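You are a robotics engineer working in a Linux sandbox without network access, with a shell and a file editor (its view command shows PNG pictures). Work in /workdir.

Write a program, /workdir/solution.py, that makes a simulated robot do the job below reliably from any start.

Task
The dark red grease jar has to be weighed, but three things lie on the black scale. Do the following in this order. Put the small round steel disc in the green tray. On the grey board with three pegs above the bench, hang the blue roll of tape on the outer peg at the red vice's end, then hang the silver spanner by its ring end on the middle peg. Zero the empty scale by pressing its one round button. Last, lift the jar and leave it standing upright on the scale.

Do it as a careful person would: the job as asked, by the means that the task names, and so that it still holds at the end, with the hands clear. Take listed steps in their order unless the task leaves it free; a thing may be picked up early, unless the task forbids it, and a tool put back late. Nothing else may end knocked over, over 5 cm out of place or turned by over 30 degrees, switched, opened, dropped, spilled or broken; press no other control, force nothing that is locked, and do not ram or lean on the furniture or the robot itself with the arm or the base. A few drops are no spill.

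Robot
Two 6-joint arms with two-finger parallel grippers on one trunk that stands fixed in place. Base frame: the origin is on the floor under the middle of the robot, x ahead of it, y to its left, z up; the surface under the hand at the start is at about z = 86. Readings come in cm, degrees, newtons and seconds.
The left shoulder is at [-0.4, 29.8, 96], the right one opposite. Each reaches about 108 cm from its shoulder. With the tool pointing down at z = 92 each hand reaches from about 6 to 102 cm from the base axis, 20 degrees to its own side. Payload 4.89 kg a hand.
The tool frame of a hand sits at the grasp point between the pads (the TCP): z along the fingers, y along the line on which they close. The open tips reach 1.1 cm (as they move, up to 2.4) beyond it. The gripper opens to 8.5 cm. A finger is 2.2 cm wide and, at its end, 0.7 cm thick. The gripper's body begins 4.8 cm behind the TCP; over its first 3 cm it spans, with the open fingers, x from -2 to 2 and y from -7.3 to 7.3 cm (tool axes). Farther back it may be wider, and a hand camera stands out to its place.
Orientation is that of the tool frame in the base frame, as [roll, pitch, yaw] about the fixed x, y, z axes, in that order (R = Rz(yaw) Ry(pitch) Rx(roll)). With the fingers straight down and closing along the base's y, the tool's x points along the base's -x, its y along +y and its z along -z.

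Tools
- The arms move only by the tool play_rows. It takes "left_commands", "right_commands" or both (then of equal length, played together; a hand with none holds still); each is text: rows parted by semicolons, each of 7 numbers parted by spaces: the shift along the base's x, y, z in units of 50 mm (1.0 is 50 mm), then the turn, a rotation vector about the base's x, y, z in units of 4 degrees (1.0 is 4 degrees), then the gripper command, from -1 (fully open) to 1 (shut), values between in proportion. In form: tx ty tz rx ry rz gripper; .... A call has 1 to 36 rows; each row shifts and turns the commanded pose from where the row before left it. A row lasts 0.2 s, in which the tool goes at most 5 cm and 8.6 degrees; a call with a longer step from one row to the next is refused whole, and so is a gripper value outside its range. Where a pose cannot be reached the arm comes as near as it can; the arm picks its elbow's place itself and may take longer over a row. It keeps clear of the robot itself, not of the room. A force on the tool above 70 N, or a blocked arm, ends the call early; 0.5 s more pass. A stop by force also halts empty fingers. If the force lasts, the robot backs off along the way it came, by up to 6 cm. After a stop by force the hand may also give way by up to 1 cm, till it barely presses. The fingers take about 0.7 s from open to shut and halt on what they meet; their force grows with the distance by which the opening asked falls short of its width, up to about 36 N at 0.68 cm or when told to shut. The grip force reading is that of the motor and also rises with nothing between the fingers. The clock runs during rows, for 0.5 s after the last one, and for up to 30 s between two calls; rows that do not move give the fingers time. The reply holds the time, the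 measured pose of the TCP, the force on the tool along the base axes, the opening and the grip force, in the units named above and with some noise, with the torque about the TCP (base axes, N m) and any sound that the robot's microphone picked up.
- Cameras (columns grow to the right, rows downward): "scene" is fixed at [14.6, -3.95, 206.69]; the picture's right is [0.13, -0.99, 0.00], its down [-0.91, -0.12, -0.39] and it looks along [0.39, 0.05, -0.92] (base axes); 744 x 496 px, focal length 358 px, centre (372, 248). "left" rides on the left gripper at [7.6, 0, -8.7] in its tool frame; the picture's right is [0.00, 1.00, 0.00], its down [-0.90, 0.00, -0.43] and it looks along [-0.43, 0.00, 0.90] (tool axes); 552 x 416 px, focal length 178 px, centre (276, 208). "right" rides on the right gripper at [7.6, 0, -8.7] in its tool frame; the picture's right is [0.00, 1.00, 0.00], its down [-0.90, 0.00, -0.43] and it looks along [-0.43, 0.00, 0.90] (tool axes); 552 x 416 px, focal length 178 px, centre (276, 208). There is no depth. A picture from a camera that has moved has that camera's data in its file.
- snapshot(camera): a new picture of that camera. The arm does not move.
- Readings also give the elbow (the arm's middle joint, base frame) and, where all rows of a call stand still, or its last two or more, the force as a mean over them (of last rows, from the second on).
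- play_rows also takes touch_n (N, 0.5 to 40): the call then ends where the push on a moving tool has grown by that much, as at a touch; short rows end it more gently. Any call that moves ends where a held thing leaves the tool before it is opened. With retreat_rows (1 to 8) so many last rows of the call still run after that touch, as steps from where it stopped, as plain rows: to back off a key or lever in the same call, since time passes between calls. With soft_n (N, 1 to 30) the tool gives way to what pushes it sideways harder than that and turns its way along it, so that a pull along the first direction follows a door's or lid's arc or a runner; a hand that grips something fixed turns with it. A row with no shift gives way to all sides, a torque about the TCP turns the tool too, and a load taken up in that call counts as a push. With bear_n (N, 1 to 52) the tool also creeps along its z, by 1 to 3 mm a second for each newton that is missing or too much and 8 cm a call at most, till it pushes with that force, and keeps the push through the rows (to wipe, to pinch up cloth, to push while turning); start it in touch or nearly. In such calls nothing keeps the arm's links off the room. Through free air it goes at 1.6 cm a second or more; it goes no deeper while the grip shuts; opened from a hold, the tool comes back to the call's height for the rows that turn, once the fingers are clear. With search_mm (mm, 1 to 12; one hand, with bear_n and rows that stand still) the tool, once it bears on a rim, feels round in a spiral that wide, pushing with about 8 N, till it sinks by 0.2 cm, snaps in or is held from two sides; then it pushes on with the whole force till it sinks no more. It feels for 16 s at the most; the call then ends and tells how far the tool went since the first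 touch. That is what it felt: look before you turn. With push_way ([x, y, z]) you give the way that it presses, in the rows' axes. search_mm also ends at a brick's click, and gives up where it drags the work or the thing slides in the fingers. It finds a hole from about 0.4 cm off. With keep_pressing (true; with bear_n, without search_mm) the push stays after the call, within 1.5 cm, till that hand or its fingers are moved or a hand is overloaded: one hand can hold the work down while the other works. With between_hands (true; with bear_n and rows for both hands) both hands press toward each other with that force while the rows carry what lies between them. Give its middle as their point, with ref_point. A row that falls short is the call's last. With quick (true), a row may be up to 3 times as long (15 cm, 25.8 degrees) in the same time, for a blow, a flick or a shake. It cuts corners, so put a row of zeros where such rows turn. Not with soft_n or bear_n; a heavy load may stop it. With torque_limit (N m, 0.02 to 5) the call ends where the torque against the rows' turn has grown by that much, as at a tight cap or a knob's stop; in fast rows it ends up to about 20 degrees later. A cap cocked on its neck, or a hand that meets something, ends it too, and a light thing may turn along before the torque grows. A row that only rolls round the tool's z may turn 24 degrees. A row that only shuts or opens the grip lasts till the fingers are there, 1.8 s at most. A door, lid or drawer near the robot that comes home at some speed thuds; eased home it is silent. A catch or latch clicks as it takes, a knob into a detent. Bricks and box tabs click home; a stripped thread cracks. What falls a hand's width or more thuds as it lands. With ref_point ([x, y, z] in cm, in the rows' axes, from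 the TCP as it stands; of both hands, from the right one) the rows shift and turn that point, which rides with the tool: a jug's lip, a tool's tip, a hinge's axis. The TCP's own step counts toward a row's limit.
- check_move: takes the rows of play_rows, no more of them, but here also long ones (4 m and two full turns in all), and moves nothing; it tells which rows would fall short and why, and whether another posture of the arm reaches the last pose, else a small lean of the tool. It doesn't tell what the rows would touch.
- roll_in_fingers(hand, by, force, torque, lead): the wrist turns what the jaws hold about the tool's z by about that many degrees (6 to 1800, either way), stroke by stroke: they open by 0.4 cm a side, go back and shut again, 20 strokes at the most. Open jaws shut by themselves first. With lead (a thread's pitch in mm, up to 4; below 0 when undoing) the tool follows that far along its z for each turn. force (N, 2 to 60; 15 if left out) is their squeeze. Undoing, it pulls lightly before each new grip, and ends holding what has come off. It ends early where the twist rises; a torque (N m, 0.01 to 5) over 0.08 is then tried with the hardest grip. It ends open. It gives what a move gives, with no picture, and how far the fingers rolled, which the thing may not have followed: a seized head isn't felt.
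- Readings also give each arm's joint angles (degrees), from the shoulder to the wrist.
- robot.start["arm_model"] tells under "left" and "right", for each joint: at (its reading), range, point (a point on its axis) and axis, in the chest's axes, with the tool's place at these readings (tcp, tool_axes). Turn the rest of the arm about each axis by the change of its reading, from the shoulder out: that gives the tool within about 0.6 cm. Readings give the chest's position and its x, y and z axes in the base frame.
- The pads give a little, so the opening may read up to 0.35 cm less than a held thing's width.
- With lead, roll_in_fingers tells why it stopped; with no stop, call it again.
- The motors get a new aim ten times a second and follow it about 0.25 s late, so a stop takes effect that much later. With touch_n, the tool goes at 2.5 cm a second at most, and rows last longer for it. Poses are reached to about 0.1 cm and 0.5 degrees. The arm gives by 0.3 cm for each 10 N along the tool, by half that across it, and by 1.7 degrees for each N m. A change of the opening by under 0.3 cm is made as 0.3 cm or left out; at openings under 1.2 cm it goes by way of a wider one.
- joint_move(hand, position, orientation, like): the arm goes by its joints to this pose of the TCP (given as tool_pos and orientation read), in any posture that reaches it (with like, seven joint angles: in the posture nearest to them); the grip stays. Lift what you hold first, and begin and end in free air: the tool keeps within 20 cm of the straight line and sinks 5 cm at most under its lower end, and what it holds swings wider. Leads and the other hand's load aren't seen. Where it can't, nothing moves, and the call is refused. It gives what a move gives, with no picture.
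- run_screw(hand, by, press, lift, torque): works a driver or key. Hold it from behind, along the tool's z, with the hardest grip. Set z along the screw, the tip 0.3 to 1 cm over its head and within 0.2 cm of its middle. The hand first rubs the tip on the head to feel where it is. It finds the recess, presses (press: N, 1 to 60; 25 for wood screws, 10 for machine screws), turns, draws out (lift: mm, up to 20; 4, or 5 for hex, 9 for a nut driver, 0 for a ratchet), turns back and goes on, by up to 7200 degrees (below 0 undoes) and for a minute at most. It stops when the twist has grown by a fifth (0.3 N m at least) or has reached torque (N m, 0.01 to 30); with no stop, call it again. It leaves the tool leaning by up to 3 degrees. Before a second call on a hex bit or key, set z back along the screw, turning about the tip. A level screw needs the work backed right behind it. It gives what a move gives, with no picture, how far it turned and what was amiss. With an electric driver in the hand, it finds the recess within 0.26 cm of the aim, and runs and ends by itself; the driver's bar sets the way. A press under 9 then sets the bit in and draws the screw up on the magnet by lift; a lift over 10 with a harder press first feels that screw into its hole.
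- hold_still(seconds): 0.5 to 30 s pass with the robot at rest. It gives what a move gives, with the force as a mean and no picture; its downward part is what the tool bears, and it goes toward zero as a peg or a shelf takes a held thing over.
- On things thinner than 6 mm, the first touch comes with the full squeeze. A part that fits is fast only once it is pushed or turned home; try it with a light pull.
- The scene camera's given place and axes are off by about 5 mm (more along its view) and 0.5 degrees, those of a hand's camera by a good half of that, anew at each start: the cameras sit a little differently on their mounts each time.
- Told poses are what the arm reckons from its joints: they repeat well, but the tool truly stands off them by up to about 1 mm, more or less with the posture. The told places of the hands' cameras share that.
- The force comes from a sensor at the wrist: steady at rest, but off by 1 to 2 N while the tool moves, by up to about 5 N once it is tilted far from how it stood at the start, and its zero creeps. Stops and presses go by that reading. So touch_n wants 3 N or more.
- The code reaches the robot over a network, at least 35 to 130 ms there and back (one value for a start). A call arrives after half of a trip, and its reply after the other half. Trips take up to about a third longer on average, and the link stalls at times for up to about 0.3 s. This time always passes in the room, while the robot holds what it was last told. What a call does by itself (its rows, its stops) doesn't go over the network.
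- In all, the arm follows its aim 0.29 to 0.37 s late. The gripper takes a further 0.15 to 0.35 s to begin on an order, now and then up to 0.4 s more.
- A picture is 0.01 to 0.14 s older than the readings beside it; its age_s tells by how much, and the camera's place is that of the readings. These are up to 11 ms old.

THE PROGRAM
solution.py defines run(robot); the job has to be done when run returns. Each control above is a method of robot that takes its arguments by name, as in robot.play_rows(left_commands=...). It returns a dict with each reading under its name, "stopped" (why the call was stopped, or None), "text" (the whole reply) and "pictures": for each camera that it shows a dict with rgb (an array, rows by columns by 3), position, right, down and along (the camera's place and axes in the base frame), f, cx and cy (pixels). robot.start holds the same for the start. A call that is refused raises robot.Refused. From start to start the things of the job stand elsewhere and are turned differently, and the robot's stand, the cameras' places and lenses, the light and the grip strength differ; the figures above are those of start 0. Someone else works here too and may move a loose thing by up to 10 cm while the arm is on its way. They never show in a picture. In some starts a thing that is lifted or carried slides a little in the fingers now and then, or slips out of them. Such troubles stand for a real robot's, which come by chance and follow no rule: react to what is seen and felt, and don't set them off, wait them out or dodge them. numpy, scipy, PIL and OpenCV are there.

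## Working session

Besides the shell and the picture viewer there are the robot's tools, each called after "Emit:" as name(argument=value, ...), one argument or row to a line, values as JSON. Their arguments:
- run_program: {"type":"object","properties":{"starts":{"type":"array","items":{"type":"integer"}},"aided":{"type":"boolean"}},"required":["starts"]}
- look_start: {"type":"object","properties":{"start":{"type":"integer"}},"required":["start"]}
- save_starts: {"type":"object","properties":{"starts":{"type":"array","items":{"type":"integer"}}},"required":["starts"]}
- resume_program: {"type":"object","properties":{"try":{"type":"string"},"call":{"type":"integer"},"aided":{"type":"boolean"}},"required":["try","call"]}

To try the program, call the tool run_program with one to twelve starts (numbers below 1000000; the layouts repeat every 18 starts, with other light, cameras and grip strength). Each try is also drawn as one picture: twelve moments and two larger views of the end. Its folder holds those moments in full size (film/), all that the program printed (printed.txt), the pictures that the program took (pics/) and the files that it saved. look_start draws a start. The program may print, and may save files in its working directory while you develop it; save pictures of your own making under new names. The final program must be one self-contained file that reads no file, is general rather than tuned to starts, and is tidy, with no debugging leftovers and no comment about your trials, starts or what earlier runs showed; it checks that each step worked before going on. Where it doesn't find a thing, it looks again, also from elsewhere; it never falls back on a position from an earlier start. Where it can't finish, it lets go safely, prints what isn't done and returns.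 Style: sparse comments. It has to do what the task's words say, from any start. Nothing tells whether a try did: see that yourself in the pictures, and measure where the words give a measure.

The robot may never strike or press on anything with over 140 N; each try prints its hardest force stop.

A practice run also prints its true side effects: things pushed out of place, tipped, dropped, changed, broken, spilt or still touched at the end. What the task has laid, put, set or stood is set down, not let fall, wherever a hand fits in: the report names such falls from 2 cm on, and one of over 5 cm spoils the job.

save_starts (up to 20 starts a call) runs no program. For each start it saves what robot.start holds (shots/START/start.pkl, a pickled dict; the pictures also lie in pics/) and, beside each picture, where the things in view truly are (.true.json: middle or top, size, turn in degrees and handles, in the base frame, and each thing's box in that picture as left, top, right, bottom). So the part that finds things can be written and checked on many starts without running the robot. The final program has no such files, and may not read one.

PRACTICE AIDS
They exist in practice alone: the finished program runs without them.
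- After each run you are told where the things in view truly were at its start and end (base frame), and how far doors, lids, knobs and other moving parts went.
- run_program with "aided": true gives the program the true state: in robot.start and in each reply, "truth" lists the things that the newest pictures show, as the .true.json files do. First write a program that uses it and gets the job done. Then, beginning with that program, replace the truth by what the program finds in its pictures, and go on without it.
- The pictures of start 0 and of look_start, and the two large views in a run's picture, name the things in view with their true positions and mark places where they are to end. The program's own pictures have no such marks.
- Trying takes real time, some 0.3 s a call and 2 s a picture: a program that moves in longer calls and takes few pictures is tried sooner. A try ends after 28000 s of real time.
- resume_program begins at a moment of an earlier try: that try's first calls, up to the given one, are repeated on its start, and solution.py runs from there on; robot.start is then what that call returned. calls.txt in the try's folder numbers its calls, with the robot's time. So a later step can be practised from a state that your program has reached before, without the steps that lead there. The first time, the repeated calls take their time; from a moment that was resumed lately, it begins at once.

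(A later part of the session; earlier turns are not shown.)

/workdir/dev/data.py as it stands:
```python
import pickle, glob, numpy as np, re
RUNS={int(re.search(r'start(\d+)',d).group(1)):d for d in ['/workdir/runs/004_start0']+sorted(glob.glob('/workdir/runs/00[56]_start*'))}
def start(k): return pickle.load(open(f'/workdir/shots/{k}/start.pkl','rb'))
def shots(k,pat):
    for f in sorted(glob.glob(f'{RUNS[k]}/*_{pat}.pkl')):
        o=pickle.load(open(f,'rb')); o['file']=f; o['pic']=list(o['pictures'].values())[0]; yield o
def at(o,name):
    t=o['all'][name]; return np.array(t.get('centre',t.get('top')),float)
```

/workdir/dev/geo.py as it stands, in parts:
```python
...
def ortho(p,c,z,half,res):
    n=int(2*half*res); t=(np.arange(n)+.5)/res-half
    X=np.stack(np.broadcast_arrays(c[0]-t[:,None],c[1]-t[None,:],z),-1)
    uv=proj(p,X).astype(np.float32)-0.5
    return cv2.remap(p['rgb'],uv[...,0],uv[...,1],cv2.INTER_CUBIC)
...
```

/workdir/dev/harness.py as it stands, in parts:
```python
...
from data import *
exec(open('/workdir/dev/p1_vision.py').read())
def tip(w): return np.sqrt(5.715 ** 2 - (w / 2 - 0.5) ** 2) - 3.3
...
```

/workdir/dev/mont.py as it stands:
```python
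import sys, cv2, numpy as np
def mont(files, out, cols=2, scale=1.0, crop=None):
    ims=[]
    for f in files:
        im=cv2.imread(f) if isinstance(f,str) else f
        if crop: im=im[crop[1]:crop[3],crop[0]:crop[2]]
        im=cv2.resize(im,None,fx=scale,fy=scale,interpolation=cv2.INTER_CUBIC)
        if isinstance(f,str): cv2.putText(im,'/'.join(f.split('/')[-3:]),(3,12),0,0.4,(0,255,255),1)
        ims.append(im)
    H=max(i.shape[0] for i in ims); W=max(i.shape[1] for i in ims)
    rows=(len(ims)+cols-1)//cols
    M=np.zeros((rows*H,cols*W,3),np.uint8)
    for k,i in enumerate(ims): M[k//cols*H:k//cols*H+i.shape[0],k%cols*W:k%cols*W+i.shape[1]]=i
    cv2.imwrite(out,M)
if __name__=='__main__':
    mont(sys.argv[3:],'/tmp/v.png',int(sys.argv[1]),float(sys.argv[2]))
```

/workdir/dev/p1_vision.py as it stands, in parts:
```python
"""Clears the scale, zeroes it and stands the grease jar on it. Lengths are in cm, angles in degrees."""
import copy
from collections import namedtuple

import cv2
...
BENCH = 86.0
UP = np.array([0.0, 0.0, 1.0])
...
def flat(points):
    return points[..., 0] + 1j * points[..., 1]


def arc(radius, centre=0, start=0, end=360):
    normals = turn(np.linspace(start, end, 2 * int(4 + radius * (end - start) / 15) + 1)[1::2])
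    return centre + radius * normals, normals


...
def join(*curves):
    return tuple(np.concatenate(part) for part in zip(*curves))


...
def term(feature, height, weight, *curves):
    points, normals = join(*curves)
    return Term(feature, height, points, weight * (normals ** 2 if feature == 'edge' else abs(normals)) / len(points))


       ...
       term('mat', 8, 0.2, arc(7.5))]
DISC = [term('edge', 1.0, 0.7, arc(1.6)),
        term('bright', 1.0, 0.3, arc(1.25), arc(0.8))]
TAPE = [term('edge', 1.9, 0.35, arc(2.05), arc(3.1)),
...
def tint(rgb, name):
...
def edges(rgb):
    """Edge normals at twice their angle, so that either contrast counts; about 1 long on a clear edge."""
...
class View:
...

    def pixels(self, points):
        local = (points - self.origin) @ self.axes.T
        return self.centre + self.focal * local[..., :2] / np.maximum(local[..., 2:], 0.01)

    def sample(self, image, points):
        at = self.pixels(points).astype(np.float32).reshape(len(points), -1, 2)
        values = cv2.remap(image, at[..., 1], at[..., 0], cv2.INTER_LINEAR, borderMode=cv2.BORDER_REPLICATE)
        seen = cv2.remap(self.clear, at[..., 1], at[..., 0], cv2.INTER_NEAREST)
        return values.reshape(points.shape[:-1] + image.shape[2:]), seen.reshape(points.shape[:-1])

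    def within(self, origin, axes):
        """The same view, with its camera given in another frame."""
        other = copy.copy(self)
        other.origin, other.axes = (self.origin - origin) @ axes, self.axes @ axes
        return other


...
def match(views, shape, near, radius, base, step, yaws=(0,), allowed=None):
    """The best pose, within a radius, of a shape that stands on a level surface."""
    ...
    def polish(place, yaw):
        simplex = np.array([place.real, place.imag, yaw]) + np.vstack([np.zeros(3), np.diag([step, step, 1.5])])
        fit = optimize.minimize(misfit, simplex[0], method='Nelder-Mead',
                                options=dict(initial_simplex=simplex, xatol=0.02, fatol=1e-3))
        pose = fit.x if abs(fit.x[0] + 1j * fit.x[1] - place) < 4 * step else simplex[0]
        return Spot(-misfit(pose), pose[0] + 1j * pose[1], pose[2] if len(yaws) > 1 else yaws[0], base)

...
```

View /tmp/v.png

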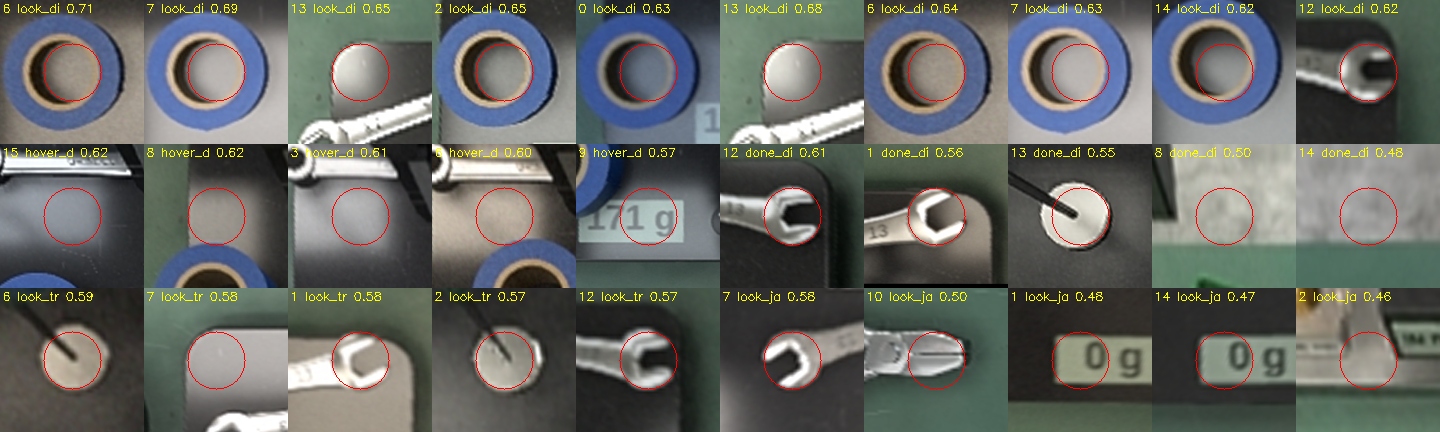

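```bash
cd /workdir; python - <<'E'
s=open('dev/p1_vision.py').read()
s=s.replace("""DISC = [term('edge', 1.0, 0.7, arc(1.6)),
        term('bright', 1.0, 0.3, arc(1.25), arc(0.8))]""","""DISC = [term('edge', 1.0, 0.85, arc(1.6)),
        term('edge', 1.0, -0.5, arc(1.1), arc(2.1)),
        term('bright', 1.0, 0.25, arc(1.25), arc(0.8)),
        term('blue', 1.9, -0.3, arc(2.6))]""")
s+='''

def fit_outline(views, outline, start, spread):
    """Moves an outline in space until it lies on the edges of all views. Gives the score and the place."""
    fields = []
    for view in views:
        field = edges(view.rgb)
        points, tangents = outline(view.origin - start)
        along = flat(view.pixels(start + points + 0.01 * tangents) - view.pixels(start + points))
        fields.append((view, np.dstack([field.real, field.imag]).astype(np.float32), points, -(along / abs(along)) ** 2))
    place = start
    for steps in (np.linspace(-1, 1, 21) * spread, np.linspace(-0.1, 0.1, 11) * spread):
        places = place + np.stack(np.meshgrid(steps, steps, steps), -1).reshape(-1, 3)
        scores = 0
        for view, field, points, normals in fields:
            values, seen = view.sample(field, places[:, None] + points)
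            scores = scores + (seen * (flat(values) * normals.conj()).real).mean(1) / len(views)
        place = places[scores.argmax()]
    return scores.max(), place


def circle(centre, axis, radius, count, gap=0):
    """Points and tangents of a circle whose axis lies in the x-z plane."""
    angles = np.radians(np.linspace(gap, 360 - gap, count, endpoint=False))[:, None]
    side = np.array([0.0, 1.0, 0.0])
    first = np.cross(axis, side)
    return (centre + radius * (np.cos(angles) * first + np.sin(angles) * side),
            np.cos(angles) * side - np.sin(angles) * first)


# A peg, from the end of its upturned tip.
PEG_BEND, PEG_FOOT, PEG_RADIUS = np.array([1.08, 0, -0.9]), np.array([7.8, 0, -0.9]), 0.3
PEG_SLOPE = PEG_BEND / np.linalg.norm(PEG_BEND)


def peg_outline(eye):
    def flanks(a, b, count):
        out = np.cross(b - a, eye - a)
        out *= PEG_RADIUS / np.linalg.norm(out)
        return [(np.linspace(a, b, count) + side * out, np.tile(b - a, (count, 1))) for side in (1, -1)]

    return join(circle(np.zeros(3), PEG_SLOPE, PEG_RADIUS, 20), circle(PEG_FOOT, np.array([1.0, 0, 0]), 0.9, 12),
                *flanks(0.2 * PEG_BEND, 0.9 * PEG_BEND, 6), *flanks(PEG_BEND + [0.4, 0, 0], PEG_FOOT - [2, 0, 0], 14))


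def ring_outline(eye):
    """The spanner's ring in the tool's axes, about its middle."""
    return join(circle(-0.35 * UP, UP, 1.05, 40, gap=40), circle(0.35 * UP, UP, 0.65, 24))


def find_pegs(views):
    """The tips of three evenly spaced pegs on a board that faces the robot, from right to left, and a score."""
    step = 0.4
    axes = np.arange(70, 115, step), np.arange(-50, 50, step), np.arange(BENCH + 30, BENCH + 62, step)
    cells = np.stack(np.meshgrid(*axes, indexing='ij'), -1).astype(np.float32)
    marks = []
    for view in views:
        back = cv2.medianBlur(np.uint8(np.clip(view.rgb * 100, 1, 255)), 21).astype(np.float32) / 100
        odd = np.clip(cv2.GaussianBlur(abs(np.log(view.rgb / back)).mean(2), (0, 0), 0.8) / 0.2, 0, 1)
        values, seen = view.sample((odd * tint(back, 'board') * (1 - tint(view.rgb, 'blue'))).astype(np.float32), cells)
        marks.append(values * seen)
    marks = np.prod(marks, 0) ** (1 / len(views))
    body = np.vstack([np.linspace(0 * PEG_BEND, PEG_BEND, 3), np.linspace(PEG_BEND, PEG_FOOT, 12)])
    collar = PEG_FOOT + [[0, 0.5, 0], [0, -0.5, 0], [0, 0, 0.5], [0, 0, -0.5]]
    air = np.vstack([body[:-3] + [0, 1.4, 0], body[:-3] - [0, 1.4, 0], [[-1.5, 0, 0.5], [-2.5, 0, -0.9]]])

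    def mean_over(points):
        return sum(np.roll(marks, -np.rint(p / step).astype(int), (0, 1, 2)) for p in points) / len(points)

    single = 0.7 * mean_over(body) + 0.3 * mean_over(collar) - mean_over(air)
    loose = ndimage.maximum_filter(single, 3)
    options = []
    for gap in range(int(9 / step), int(25 / step)):
        triple = single + np.roll(loose, gap, 1) + np.roll(loose, -gap, 1)
        options.append((triple.max() / 3, gap * step, triple.argmax()))
    score, gap, index = max(options)
    return score, cells.reshape(-1, 3)[index] + np.outer([-1, 0, 1], [0, gap, 0])
'''
open('dev/p1_vision.py','w').write(s)
E
cat > /tmp/t4.py <<'E'
exec(open('/workdir/dev/harness.py').read())
for pat,base in (('look_disc',87.8),('hover_disc',87.8),('done_disc',86.4),('look_tray',86)):
  L=[];T=[]
  for k in RUNS:
    o=next(shots(k,pat),None); V=[view(k,o)]; c=flat(at(o,'steel setting disc')); 
    L.append(match(V,DISC,flat(V[0].origin),25,base,.14,allowed=lambda q:abs(q-c)>3).score); T.append(match(V,DISC,c,2,base,.14).score)
  print(pat,'true',np.round(np.sort(T)[:6],2),'false',np.round(np.sort(L)[-4:],2))
for k in RUNS:
    t0=time.time(); S=list(shots(k,'survey')); sc,P=find_pegs([view(k,o) for o in S[:2]]); o=S[-1]; t=at(o,'middle peg')+[-3.8,0,.6]; t1=time.time()-t0
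    S=list(shots(k,'peg_spanner')); f=[fit_outline([view(k,o) for o in S[:2]],peg_outline,t+d,1.0) for d in ([0,0,0],[.6,-.6,.5])]
    out=[]
    for o in S[:1]+list(shots(k,'aim_spanner'))+list(shots(k,'on_spanner'))+list(shots(k,'in_spanner')):
        r=fit_outline([view(k,o).within(o['tool'],o['axes'])],ring_outline,np.array([7.3,0,tip(1.3)-.45]),1.2); out.append('%.2f %s'%(r[0],np.round(r[1],2)))
    print(k,'%.2f'%sc,np.round(P[1]-t,1),round(P[2,1]-P[1,1],1),'%.0fs'%t1,'| fine %.2f'%f[0][0],np.round(f[0][1]-t,2),np.round(np.linalg.norm(f[1][1]-f[0][1]),2),'| ring',*out)
E
time python /tmp/t4.py
```

```text
look_disc true [0.88 0.9  0.9  0.9  0.91 0.92] false [0.6  0.64 0.64 0.65]
hover_disc true [0.84 0.86 0.87 0.89 0.9  0.9 ] false [0.51 0.52 0.53 0.57]
done_disc true [-0.   -0.   -0.    0.76  0.81  0.82] false [0.46 0.48 0.53 0.61]
look_tray true [-0.   -0.   -0.    0.15  0.17  0.19] false [0.53 0.53 0.53 0.59]
0 0.66 [-0.   0.  -0.5] 16.4 0s | fine 0.62 [-0.5   0.14 -0.36] 0.02 | ring 0.23 [ 5.98 -0.1   0.64] 0.24 [ 7.32 -1.08  2.04] 0.24 [ 8.62 -0.29  2.32] 0.27 [ 6.22 -0.1   1.12]
1 0.63 [-1.   0.   0.3] 16.0 0s | fine 0.60 [-0.82  0.06  0.24] 0.96 | ring 0.30 [ 5.98 -0.17  0.64] 0.21 [ 7.54 -1.08  1.94] 0.22 [ 7.04 -1.1   2.32] 0.34 [ 6.1  -0.1   0.64]
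2 0.68 [-0.  -0.4 -0.1] 16.0 0s | fine 0.62 [-0.4  -0.18  0.04] 0.03 | ring 0.25 [5.98 0.12 1.24] 0.18 [7.42 0.82 2.73] 0.20 [ 8.52 -0.14  1.12] 0.32 [6.1  0.29 0.67]
3 0.66 [ 0.4  0.  -0.1] 16.4 0s | fine 0.62 [ 0.02  0.04 -0.2 ] 0.02 | ring 0.36 [ 6.05 -0.24  0.64] 0.29 [ 6.05 -0.17  0.86] 0.31 [ 6.05 -0.29  0.64] 0.35 [6.22 0.12 0.64]
4 0.69 [-0.4  0.   0.3] 16.0 0s | fine 0.51 [-0.18  0.18  0.2 ] 0.0 | ring 0.24 [ 5.98 -0.24  0.64] 0.13 [ 8.5  -0.48  1.51] 0.15 [ 8.02 -1.2   2.56] 0.52 [ 6.96 -0.12  3.28]
5 0.63 [-0.2 -0.2 -0.1] 16.4 1s | fine 0.59 [-0.64 -0.2   0.14] 0.15 | ring 0.24 [5.98 0.22 1.24] 0.24 [7.66 0.84 2.64] 0.22 [ 7.52 -0.86  1.05] 0.34 [5.98 0.   0.64]
6 0.62 [-0.4  0.  -0.1] 16.0 0s | fine 0.58 [-0.4   0.   -0.04] 0.02 | ring 0.40 [ 5.98 -0.1   0.88] 0.28 [5.98 0.1  0.79] 0.22 [ 7.52 -0.84  1.  ] 0.31 [6.08 0.   0.91]
7 0.70 [-0.4 -0.2  0.3] 16.4 1s | fine 0.58 [-0.48 -0.02  0.4 ] 0.02 | ring 0.08 [6.96 1.22 1.82] 0.16 [7.9  0.7  3.09] 0.14 [7.56 0.6  3.16] 0.44 [ 6.6  -0.12  3.04]
8 0.66 [ 0.2  0.  -0.5] 16.4 0s | fine 0.57 [-0.28 -0.04 -0.36] 0.02 | ring 0.24 [6.   0.17 0.64] 0.21 [ 8.62 -0.12  3.28] 0.23 [ 8.62 -0.29  3.26] 0.32 [ 5.98 -0.05  0.88]
9 0.65 [-0.6 -0.4 -0.1] 16.0 0s | fine 0.57 [-0.54 -0.02  0.2 ] 0.04 | ring 0.17 [ 5.98 -0.24  0.88] 0.21 [7.28 0.7  2.68] 0.18 [ 7.71 -1.03  2.32] 0.43 [ 7.42 -0.12  3.28]
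10 0.67 [-0.6  0.  -0.1] 16.0 0s | fine 0.57 [-0.32  0.04 -0.28] 0.02 | ring 0.58 [ 6.75 -0.12  1.24] 0.51 [ 6.58 -0.34  2.78] 0.54 [6.41 0.   3.04] 0.50 [6.48 0.14 3.19]
12 0.65 [-0.2 -0.4 -0.5] 16.4 0s | fine 0.59 [-0.12 -0.32 -0.34] 0.02 | ring 0.68 [7.11 0.34 1.92] 0.63 [7.16 0.36 1.87] 0.63 [7.11 0.29 1.92] 0.43 [7.18 0.31 1.72]
13 0.73 [-0.4  0.2 -0.5] 16.4 0s | fine 0.58 [-0.34  0.1  -0.38] 0.03 | ring 0.71 [7.06 0.05 1.72] 0.63 [7.04 0.05 1.72] 0.61 [7.04 0.02 1.7 ] 0.53 [7.06 0.02 1.84]
14 0.65 [-0.2  0.  -0.1] 16.4 0s | fine 0.57 [-0.64  0.1   0.3 ] 0.15 | ring 0.69 [ 7.32 -0.07  1.32] 0.64 [ 7.35 -0.12  1.29] 0.65 [ 7.35 -0.12  1.27] 0.47 [ 7.37 -0.1   1.34]
15 0.67 [-0.8  0.4 -0.1] 16.4 0s | fine 0.57 [-0.38  0.28 -0.22] 0.02 | ring 0.70 [ 6.96 -0.22  1.92] 0.63 [ 6.92 -0.24  1.94] 0.63 [ 6.92 -0.24  1.84] 0.41 [ 6.72 -0.22  1.96]
17 0.64 [-0.6  0.   0.3] 16.4 0s | fine 0.60 [-0.4   0.04  0.06] 0.0 | ring 0.72 [ 7.23 -0.1   1.6 ] 0.65 [ 7.23 -0.1   1.53] 0.64 [ 7.25 -0.07  1.6 ] 0.47 [ 7.23 -0.14  1.6 ]
real	0m20.171s
user	0m18.101s
sys	0m2.996s
```

```bash
cd /workdir; grep -n "C = np.array\|c = at('spanner')" runs/005_start1/solution.py | cut -c1-200; cat > /tmp/t5.py <<'E'
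exec(open('/workdir/dev/harness.py').read())
from mont import mont
def parts(eye):
    def flanks(a, b, count):
        out = np.cross(b - a, eye - a); out *= PEG_RADIUS / np.linalg.norm(out)
        return [(np.linspace(a, b, count) + side * out, np.tile(b - a, (count, 1))) for side in (1, -1)]
    return circle(np.zeros(3), PEG_SLOPE, PEG_RADIUS, 20), circle(PEG_FOOT, np.array([1.0, 0, 0]), 0.9, 24),join(*flanks(0.2 * PEG_BEND, 0.9 * PEG_BEND, 6)),join(*flanks(PEG_BEND + [0.4, 0, 0], PEG_FOOT - [2, 0, 0], 14))
ims=[]
for k in RUNS:
    S=list(shots(k,'peg_spanner')); V=[view(k,o) for o in S[:2]]; t=at(S[0],'middle peg')+[-3.8,0,.6]
    s,p=fit_outline(V,peg_outline,t,1.0)
    f=[fit_outline(V,lambda e:parts(e)[i],p,0.45) for i in range(4)]
    print(k,np.round(p-t,2),*['%.2f %s'%(a,np.round(b-p,2)) for a,b in f])
    if k in (0,1,5,13,14,17):
      for o,v in zip(S,V):
        u=v.pixels(p+[2,0,0]).astype(int)-50; im=cv2.resize(o['pic']['rgb'][max(u[0],0):u[0]+100,u[1]:u[1]+100,::-1],None,fx=4,fy=4,interpolation=cv2.INTER_CUBIC); u[0]=max(u[0],0)
        for q in (v.pixels(p+peg_outline(v.origin-p)[0])+.5-u)*4: cv2.circle(im,(int(q[1]),int(q[0])),1,(0,0,255),-1)
        ims.append(im)
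mont(ims,'/tmp/v.png',4,1)
E
python /tmp/t5.py
```

```text
105:    c = at('spanner') + u * 1.8; spin = (np.degrees(np.arctan2(u[1], u[0])) + 180 + 150) % 360 - 150
107:    t = hang('middle peg'); C = np.array([5.85, 0, tip(1.3) + 0.1 - 0.45]); d = np.array([0.77, 0, -0.64])
0 [-0.5   0.14 -0.36] 0.76 [0.   0.02 0.01] 0.54 [0.25 0.   0.03] 0.51 [-0.5   0.14  0.45] 0.81 [ 0.19  0.01 -0.03]
1 [-0.82  0.06  0.24] 0.78 [-0.07 -0.01  0.07] 0.56 [ 0.29 -0.01  0.02] 0.41 [ 0.05 -0.25  0.02] 0.75 [-0.02  0.02 -0.03]
2 [-0.4  -0.18  0.04] 0.78 [-0.01  0.01  0.  ] 0.57 [ 0.3  -0.03  0.01] 0.47 [-0.49  0.13  0.41] 0.74 [ 0.31  0.01 -0.04]
3 [ 0.02  0.04 -0.2 ] 0.79 [-0.03 -0.01  0.02] 0.53 [ 0.32 -0.01  0.02] 0.48 [-0.49  0.13  0.44] 0.77 [ 0.35  0.01 -0.04]
4 [-0.18  0.18  0.2 ] 0.62 [-0.02 -0.02  0.04] 0.52 [ 0.2  -0.01 -0.07] 0.34 [-0.22 -0.41  0.22] 0.63 [ 0.14  0.   -0.03]
5 [-0.64 -0.2   0.14] 0.74 [-0.03  0.01  0.02] 0.53 [ 0.2  -0.04 -0.03] 0.45 [-0.49  0.17  0.44] 0.75 [ 0.37  0.   -0.04]
6 [-0.4   0.   -0.04] 0.77 [-0.07 -0.02  0.04] 0.52 [0.22 0.01 0.  ] 0.47 [-0.5   0.13  0.41] 0.73 [-0.07  0.01 -0.04]
7 [-0.48 -0.02  0.4 ] 0.78 [-0.03  0.01  0.  ] 0.55 [ 0.24 -0.01 -0.01] 0.48 [-0.48  0.14  0.38] 0.66 [ 0.31  0.05 -0.12]
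8 [-0.28 -0.04 -0.36] 0.75 [-0.01  0.02  0.  ] 0.51 [ 0.29  0.01 -0.01] 0.44 [-0.49  0.04  0.41] 0.68 [-0.06  0.   -0.01]
9 [-0.54 -0.02  0.2 ] 0.79 [-0.03  0.02  0.02] 0.52 [ 0.3   0.   -0.04] 0.47 [-0.5   0.09  0.42] 0.65 [ 0.02 -0.01 -0.04]
10 [-0.32  0.04 -0.28] 0.81 [-0.02 -0.01  0.01] 0.45 [0.16 0.02 0.03] 0.46 [-0.41  0.04  0.33] 0.68 [-0.32  0.   -0.03]
12 [-0.12 -0.32 -0.34] 0.82 [-0.05  0.01  0.03] 0.54 [-0.05 -0.04 -0.13] 0.53 [-0.49  0.1   0.4 ] 0.70 [-0.31  0.02 -0.04]
13 [-0.34  0.1  -0.38] 0.79 [-0.03 -0.01  0.02] 0.55 [ 0.25  0.04 -0.04] 0.44 [-0.45  0.1   0.39] 0.69 [-0.31  0.01 -0.04]
14 [-0.64  0.1   0.3 ] 0.73 [-0.04  0.01  0.01] 0.55 [ 0.18  0.01 -0.03] 0.51 [-0.5   0.14  0.44] 0.71 [ 0.14 -0.01 -0.03]
15 [-0.38  0.28 -0.22] 0.80 [-0.03 -0.01  0.02] 0.54 [0.27 0.03 0.  ] 0.44 [-0.41  0.05  0.33] 0.68 [ 0.37  0.05 -0.06]
17 [-0.4   0.04  0.06] 0.78 [-0.01 -0.02  0.03] 0.57 [ 0.29 -0.05  0.06] 0.44 [-0.39 -0.02  0.33] 0.72 [-0.43  0.01 -0.01]
```

View /tmp/v.png

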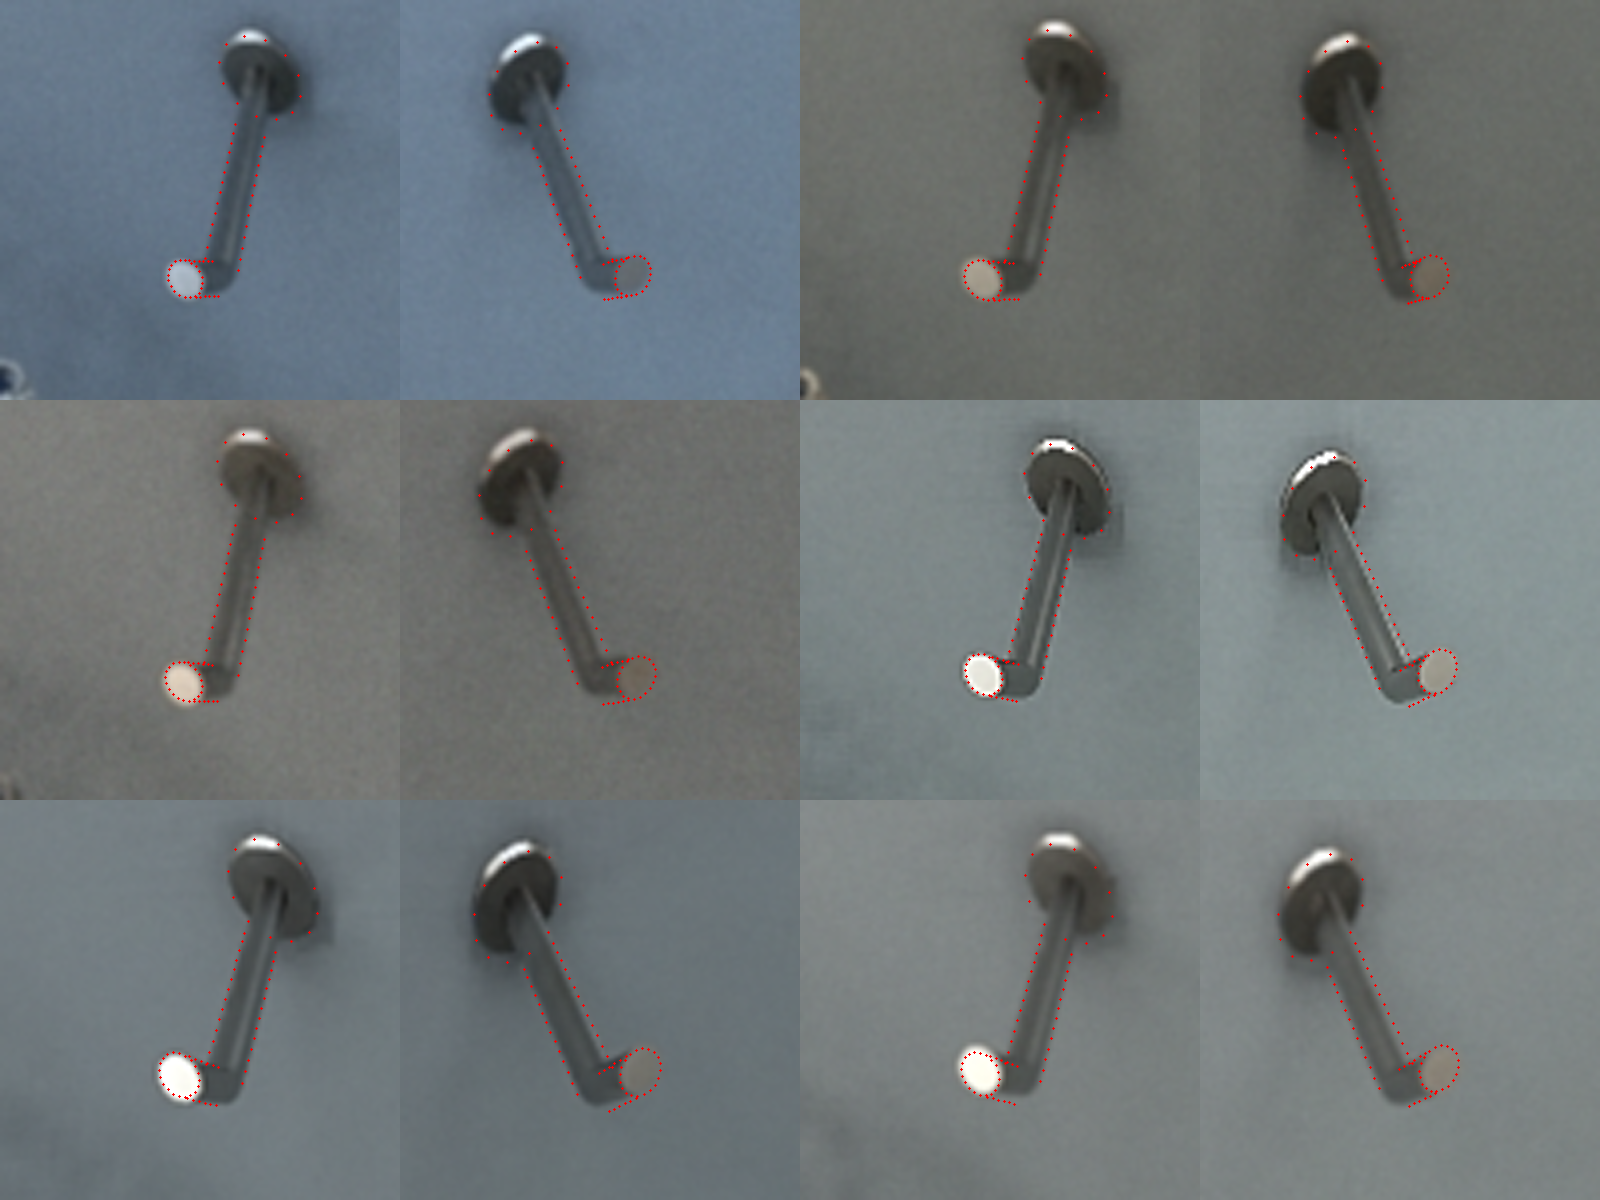

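```bash
cd /workdir; cat > /tmp/t6.py <<'E'
exec(open('/workdir/dev/harness.py').read())
D=[]
for k in RUNS:
    S=list(shots(k,'peg_spanner')); V=[view(k,o) for o in S[:2]]; t=at(S[0],'middle peg')+[-3.8,0,.6]
    s,p=fit_outline(V,peg_outline,t,1.0); D.append((k,V,[edges(v.rgb) for v in V],p,t))
def outline(eye,q):
    bend=np.array([q[0],0,q[1]]); foot=np.array([q[2],0,q[1]]); r=q[3]
    def flanks(a, b, count):
        out = np.cross(b - a, eye - a); out *= r / np.linalg.norm(out)
        return [(np.linspace(a, b, count) + side * out, np.tile(b - a, (count, 1))) for side in (1, -1)]
    return join(circle(np.zeros(3), bend/np.linalg.norm(bend), r, 20), circle(foot, np.array([1.0, 0, 0]), q[4], 12),*flanks(0.2 * bend, 0.95 * bend, 10), *flanks(bend + [0.3, 0, 0], foot - [2, 0, 0], 14))
def sc(V,F,p,q):
    s=0
    for v,f in zip(V,F):
        P,T=outline(v.origin-p,q); uv=v.pixels(p+P); a=flat(v.pixels(p+P+.01*T)-uv); n=-(a/abs(a))**2
        s+=(ndimage.map_coordinates(f,uv.T,order=1)*n.conj()).real.mean()/2
    return s
Q=[]
for k,V,F,p,t in D:
    fs=[]
    for bx in (1.3,1.6):
        x0=np.r_[p,bx,-.9,8.05,.3,.9]; fs.append(optimize.minimize(lambda x:-sc(V,F,x[:3],x[3:]),x0,method='Nelder-Mead',options=dict(initial_simplex=x0+np.vstack([np.zeros(8),np.eye(8)*.06]),xatol=.003,fatol=1e-4)))
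    f=min(fs,key=lambda f:f.fun); Q.append(np.r_[-f.fun,f.x[:3]-t,f.x[3:]])
np.set_printoptions(precision=2,suppress=True,linewidth=150); Q=np.array(Q); print(np.median(Q,0),Q.std(0),sep='\n')
E
python /tmp/t6.py
```

```text
[ 0.6  -0.43  0.04  0.01  1.34 -0.95  8.09  0.29  0.91]
[0.04 0.21 0.14 0.26 0.06 0.02 0.08 0.01 0.03]
```

```bash
cd /workdir; sed -i 's/np.array(\[1.08, 0, -0.9\]), np.array(\[7.8, 0, -0.9\])/np.array([1.35, 0, -0.95]), np.array([8.1, 0, -0.95])/' dev/p1_vision.py; cat > /tmp/t7.py <<'E'
exec(open('/workdir/dev/harness.py').read())
from mont import mont
ims=[]
for k in (0,1,3,4,5,10,14,17):
    for o in list(shots(k,'held_spanner'))[-1:]+list(shots(k,'peg_spanner'))[:1]+list(shots(k,'aim_spanner'))+list(shots(k,'in_spanner')):
        v=view(k,o).within(o['tool'],o['axes']); s,p=fit_outline([v],ring_outline,np.array([7.3 if k>9 else 5.85,0,tip(1.3)-.45]),1.2)
        u=v.pixels(np.array([7.1 if k>9 else 5.7,0,2.])).astype(int)-28; im=cv2.resize(o['pic']['rgb'][u[0]:u[0]+56,u[1]:u[1]+56,::-1],None,fx=4,fy=4,interpolation=cv2.INTER_CUBIC)
        for q in (v.pixels(p+ring_outline(0)[0])+.5-u)*4: cv2.circle(im,(int(q[1]),int(q[0])),1,(0,0,255),-1)
        cv2.putText(im,'%d %.2f %.2f %.2f %.2f'%(k,s,*p),(2,12),0,.45,(0,255,255)); ims.append(im)
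mont(ims,'/tmp/v.png',8,1)
E
python /tmp/t7.py
```

```text
(no output)
```

View /tmp/v.png

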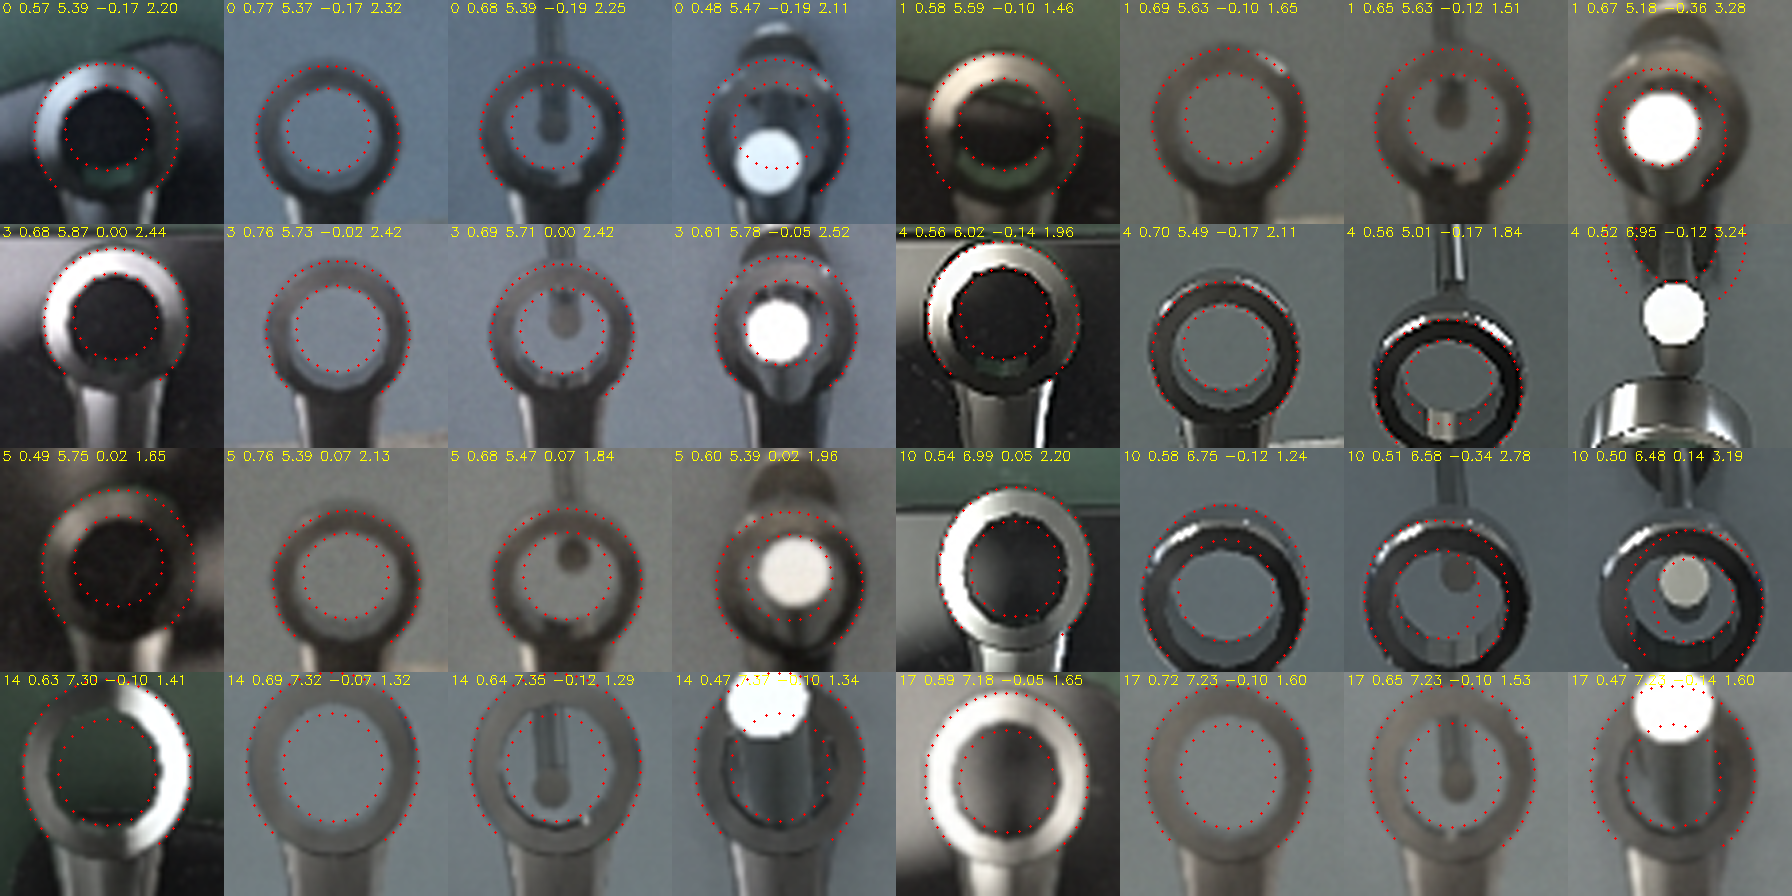

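```bash
cd /workdir; python - <<'E'
s=open('dev/p1_vision.py').read()
a=s.index('def fit_outline'); b=s.index('def circle')
s=s[:a]+'''def fit_outline(views, outline, start, spread):
    """Moves an outline in space until it lies on the edges in all views. Gives the score and the place."""
    place = start
    for steps in (np.linspace(-1, 1, 21) * spread, np.linspace(-0.1, 0.1, 11) * spread):
        places = place + np.stack(np.meshgrid(steps, steps, steps), -1).reshape(-1, 3)
        scores = 0
        for view in views:
            points, tangents = outline(view.origin - place)
            along = flat(view.pixels(place + points + 0.01 * tangents) - view.pixels(place + points))
            values, seen = view.sample(view.edges, places[:, None] + points)
            scores = scores - (seen * (flat(values) * (abs(along) / along) ** 2).real).mean(1) / len(views)
        place = places[scores.argmax()]
    return scores.max(), place


'''+s[b:]
a=s.index('def ring_outline'); b=s.index('def find_pegs')
s=s[:a]+'''Hoop = namedtuple('Hoop', 'radii thickness lever')
TAPE_HOOP, SPANNER_HOOP = Hoop((1.72, 2.05, 3.1), 1.9, 0.0), Hoop((0.66, 1.04), 0.84, 7.3)


def hoop_in_hand(view, hoop, grip):
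    """The middle of a held hoop in the tool's axes, and how far it has pivoted between the pads."""
    fits = []
    for pivot in range(-36, 37, 4):
        out, _, axis = Rotation.from_euler('y', pivot, degrees=True).as_matrix().T
        half = axis * hoop.thickness / 2

        def outline(eye):
            curves = [circle(-half, axis, radius, 32) for radius in hoop.radii]
            for radius, side in ((hoop.radii[0], -1), (hoop.radii[-1], 1)):
                points, tangents = circle(half, axis, radius, 32)
                shown = side * ((eye - points) * (points - half)).sum(1) > 0
                curves.append((points[shown], tangents[shown]))
            if hoop.lever:
                curves += [(np.outer(np.linspace(-1.4, -4, 8), out) + [0, y, 0], np.tile(out, (8, 1))) for y in (-0.66, 0.66)]
            return join(*curves)

        score, middle = fit_outline([view], outline, grip + hoop.lever * out, 1.1)
        fits.append((score - 0.04 * (middle - grip - hoop.lever * out)[2] ** 2, pivot, middle))
    return max(fits, key=lambda fit: fit[0])


'''+s[b:]
s=s.replace('''    def pixels(self, points):''','''    @functools.cached_property
    def edges(self):
        field = edges(self.rgb)
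        return np.dstack([field.real, field.imag]).astype(np.float32)

    def pixels(self, points):''').replace("import copy\n","import copy\nimport functools\n")
s=s.replace('''def circle(centre, axis, radius, count, gap=0):''','''def circle(centre, axis, radius, count):''').replace("np.radians(np.linspace(gap, 360 - gap, count, endpoint=False))[:, None]","np.linspace(0, 2 * np.pi, count, endpoint=False)[:, None]")
open('dev/p1_vision.py','w').write(s)
E
cat > /tmp/t8.py <<'E'
exec(open('/workdir/dev/harness.py').read())
t0=time.time()
for k in RUNS:
    out=[]
    for o in list(shots(k,'held_spanner'))[-1:]+list(shots(k,'peg_spanner'))[::2]+list(shots(k,'aim_spanner'))+list(shots(k,'on_spanner'))+list(shots(k,'in_spanner')):
        v=view(k,o).within(o['tool'],o['axes']); s,a,p=hoop_in_hand(v,SPANNER_HOOP._replace(lever=7.3 if k>9 else 5.85),np.array([0,0,tip(1.3)-.45]))
        out.append('%.2f %3d %.2f %5.2f %.2f'%(s,a,*p))
    print('%2d'%k,*out,sep=' | ')
for k in RUNS:
    out=[]
    for o in list(shots(k,'held_tape'))[-1:]+list(shots(k,'peg_tape'))[::2]:
        v=view(k,o).within(o['tool'],o['axes']); s,a,p=hoop_in_hand(v,TAPE_HOOP,np.array([0,0,tip(6.2)-.8]))
        out.append('%.2f %3d %.2f %5.2f %.2f'%(s,a,*p))
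    print('%2d'%k,*out,sep=' | ')
print(time.time()-t0)
E
python /tmp/t8.py
```

```text
 0 | 0.54   0 5.41 -0.15 2.23 | 0.59  -8 5.44 -0.15 2.23 | 0.60  -4 5.48 -0.09 2.09 | 0.52  -8 5.49 -0.18 2.12 | 0.48 -16 5.01 -0.40 4.24 | 0.43   0 5.48 -0.20 2.05
 1 | 0.51   0 5.61 -0.11 1.35 | 0.55  -8 5.68 -0.09 1.63 | 0.56   0 5.74 -0.07 1.15 | 0.43 -16 5.32  0.09 3.58 | 0.51  -8 5.44  0.04 3.00 | 0.62 -12 5.06 -0.37 4.08
 2 | 0.53  -4 5.75  0.20 2.00 | 0.54  -8 5.60  0.13 2.34 | 0.53  -8 5.66  0.15 1.96 | 0.42   0 5.52  0.11 2.12 | 0.47   0 5.52  0.15 1.96 | 0.44 -36 4.93  0.42 5.01
 3 | 0.61  -4 5.86  0.00 2.59 | 0.61  -4 5.75 -0.02 2.50 | 0.63   0 5.78  0.00 2.29 | 0.55  -4 5.73  0.00 2.53 | 0.54   0 5.72 -0.04 2.27 | 0.54   0 5.83 -0.04 2.40
 4 | 0.45   0 6.05 -0.13 1.74 | 0.53   4 5.57 -0.18 1.71 | 0.55   4 5.44 -0.15 1.44 | 0.49   8 5.33 -0.15 1.13 | 0.47  20 4.97 -0.18 0.51 | 0.43  -4 6.98 -0.13 3.36
 5 | 0.48  -4 5.73  0.00 1.87 | 0.55  -8 5.51  0.07 1.90 | 0.57  -8 5.51  0.07 1.94 | 0.52  -8 5.27 -0.07 3.17 | 0.59  -8 5.20 -0.11 3.22 | 0.59 -12 5.08  0.15 4.39
 6 | 0.54   0 5.74  0.02 1.92 | 0.58   0 5.85  0.00 1.50 | 0.58  -4 5.86  0.02 1.65 | 0.45 -16 5.32  0.20 3.91 | 0.48   0 5.65  0.00 1.74 | 0.53  -4 5.73 -0.02 1.87
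 7 | 0.32 -12 4.86  1.08 2.74 | 0.14  36 4.97 -1.03 -0.84 | 0.13  28 4.09  0.99 -0.52 | 0.14  36 4.27 -1.14 -0.86 | 0.13  36 4.64  1.10 -2.16 | 0.36  -4 6.61 -0.13 2.66
 8 | 0.53  -4 5.48 -0.07 2.39 | 0.60  -8 5.53  0.00 2.43 | 0.61  -8 5.60 -0.09 2.47 | 0.48  -4 5.64 -0.04 2.17 | 0.49  -8 5.60 -0.07 2.34 | 0.51  -8 5.51 -0.07 2.78
 9 | 0.56   0 5.83 -0.09 1.57 | 0.52   4 5.51 -0.07 1.31 | 0.51   4 5.53 -0.04 1.25 | 0.46   4 5.40 -0.09 1.55 | 0.44   4 5.46 -0.04 1.42 | 0.52 -12 5.26 -0.11 2.85
10 | 0.54   0 7.01  0.07 1.99 | 0.53   8 6.72 -0.11 1.17 | 0.53  -8 6.57 -0.07 3.00 | 0.49   8 6.72 -0.13 1.17 | 0.46   4 6.64 -0.15 1.45 | 0.49  -8 6.48  0.02 3.53
12 | 0.62   0 7.12  0.33 1.85 | 0.63   0 7.15  0.33 1.68 | 0.61   0 7.21  0.37 1.59 | 0.54   0 7.21  0.35 1.79 | 0.57   4 7.13  0.31 1.92 | 0.36   4 7.13  0.29 1.83
13 | 0.45   0 7.10  0.09 1.70 | 0.66   0 7.10  0.04 1.61 | 0.67   0 7.10  0.07 1.63 | 0.55   4 7.06  0.04 1.56 | 0.55   0 7.08  0.04 1.52 | 0.39   4 7.08  0.04 1.67
14 | 0.56   4 7.35 -0.09 1.41 | 0.61   4 7.37 -0.07 1.34 | 0.61   4 7.41 -0.13 1.08 | 0.57   4 7.44 -0.11 1.34 | 0.60   4 7.41 -0.11 1.17 | 0.40  -8 7.10 -0.22 3.31
15 | 0.50   4 7.15 -0.07 1.87 | 0.60   0 6.99 -0.22 1.72 | 0.62   4 7.00 -0.20 1.67 | 0.54   0 6.97 -0.22 1.85 | 0.55   0 6.97 -0.22 1.81 | 0.40 -24 6.32  0.07 5.06
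17 | 0.61   0 7.21 -0.04 1.50 | 0.63   0 7.28 -0.07 1.52 | 0.64   0 7.30 -0.07 1.39 | 0.56   0 7.28 -0.09 1.46 | 0.58   4 7.28 -0.07 1.45 | 0.39  -4 6.97 -0.18 2.91
 0 | 0.70   0 -0.26 -0.15 1.39 | 0.63   0 -0.29 -0.13 1.41 | 0.65   0 -0.31 -0.13 1.36
 1 | 0.72   0 -0.07 -0.20 0.64 | 0.64   0 -0.11 -0.09 0.73 | 0.66   0 -0.09 -0.09 0.68
 2 | 0.74   0 0.07  0.15 1.17 | 0.67   0 0.00  0.18 1.25 | 0.67   0 0.02  0.15 1.28
 3 | 0.72   0 0.02 -0.02 1.67 | 0.64   0 -0.04  0.00 1.74 | 0.65   0 -0.04  0.00 1.72
 4 | 0.74   0 0.35 -0.15 0.97 | 0.65   0 0.29 -0.18 0.99 | 0.68   0 0.26 -0.13 0.92
 5 | 0.73   0 -0.09  0.02 0.90 | 0.65   0 -0.13  0.11 1.01 | 0.66   0 -0.09  0.11 0.97
 6 | 0.73   0 0.02  0.04 1.01 | 0.65   0 -0.04  0.09 1.12 | 0.66   0 -0.02  0.04 1.03
 7 | 0.75   0 0.46 -0.09 1.21 | 0.68   0 0.42 -0.09 1.25 | 0.69   0 0.40 -0.09 1.30
 8 | 0.72   0 -0.26 -0.11 1.58 | 0.65   0 -0.29 -0.02 1.54 | 0.67   0 -0.24 -0.02 1.58
 9 | 0.73   0 0.07 -0.09 0.81 | 0.59   4 -0.24 -0.09 0.73 | 0.61   4 -0.22 -0.07 0.73
10 | 0.73   0 -0.24  0.09 1.41 | 0.65   0 -0.24  0.07 1.45 | 0.66   0 -0.22  0.02 1.45
12 | 0.14 -24 0.97 -0.62 2.16 | 0.10  32 -0.86 -0.79 1.03 | 0.10  28 -0.77 -0.66 0.99
13 | 0.75   0 -0.29  0.09 1.10 | 0.67   0 -0.31  0.00 1.19 | 0.67   0 -0.26  0.04 1.12
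14 | 0.72   0 0.04 -0.04 0.57 | 0.65   0 0.09 -0.04 0.73 | 0.66   0 0.13 -0.04 0.68
15 | 0.73   0 -0.09 -0.09 1.21 | 0.67   0 -0.11 -0.04 1.23 | 0.67   0 -0.15  0.00 1.23
17 | 0.72   0 -0.11 -0.18 0.84 | 0.65   0 -0.11 -0.11 0.95 | 0.66   0 -0.09 -0.13 0.95
188.24598813056946
```

```bash
cd /workdir; python - <<'E'
import sys; sys.path.insert(0,'dev')
from geo import *; from data import *; from mont import mont
ims=[]
for k in (1,10,14,17):
    for pat in ('done_tape','done_spanner'):
        ims.append(next(shots(k,pat))['pic']['rgb'][:340,:,::-1])
mont(ims,'/tmp/v.png',4,.75)
ims=[]
for pat in ('look_spanner','look_pan','hover_button','done_button','done_jar'):
  for k in (1,3,5,7,8,10,13,17):
    o=next(shots(k,pat)); c=at(o,'parts scale pan')+[-10.1,0,0]
    ims.append(ortho(o['pic'],c,87.8,3.6,25)[45:135,:,::-1])
mont(ims,'/tmp/v2.png',8,1)
E
```

```text
(no output)
```

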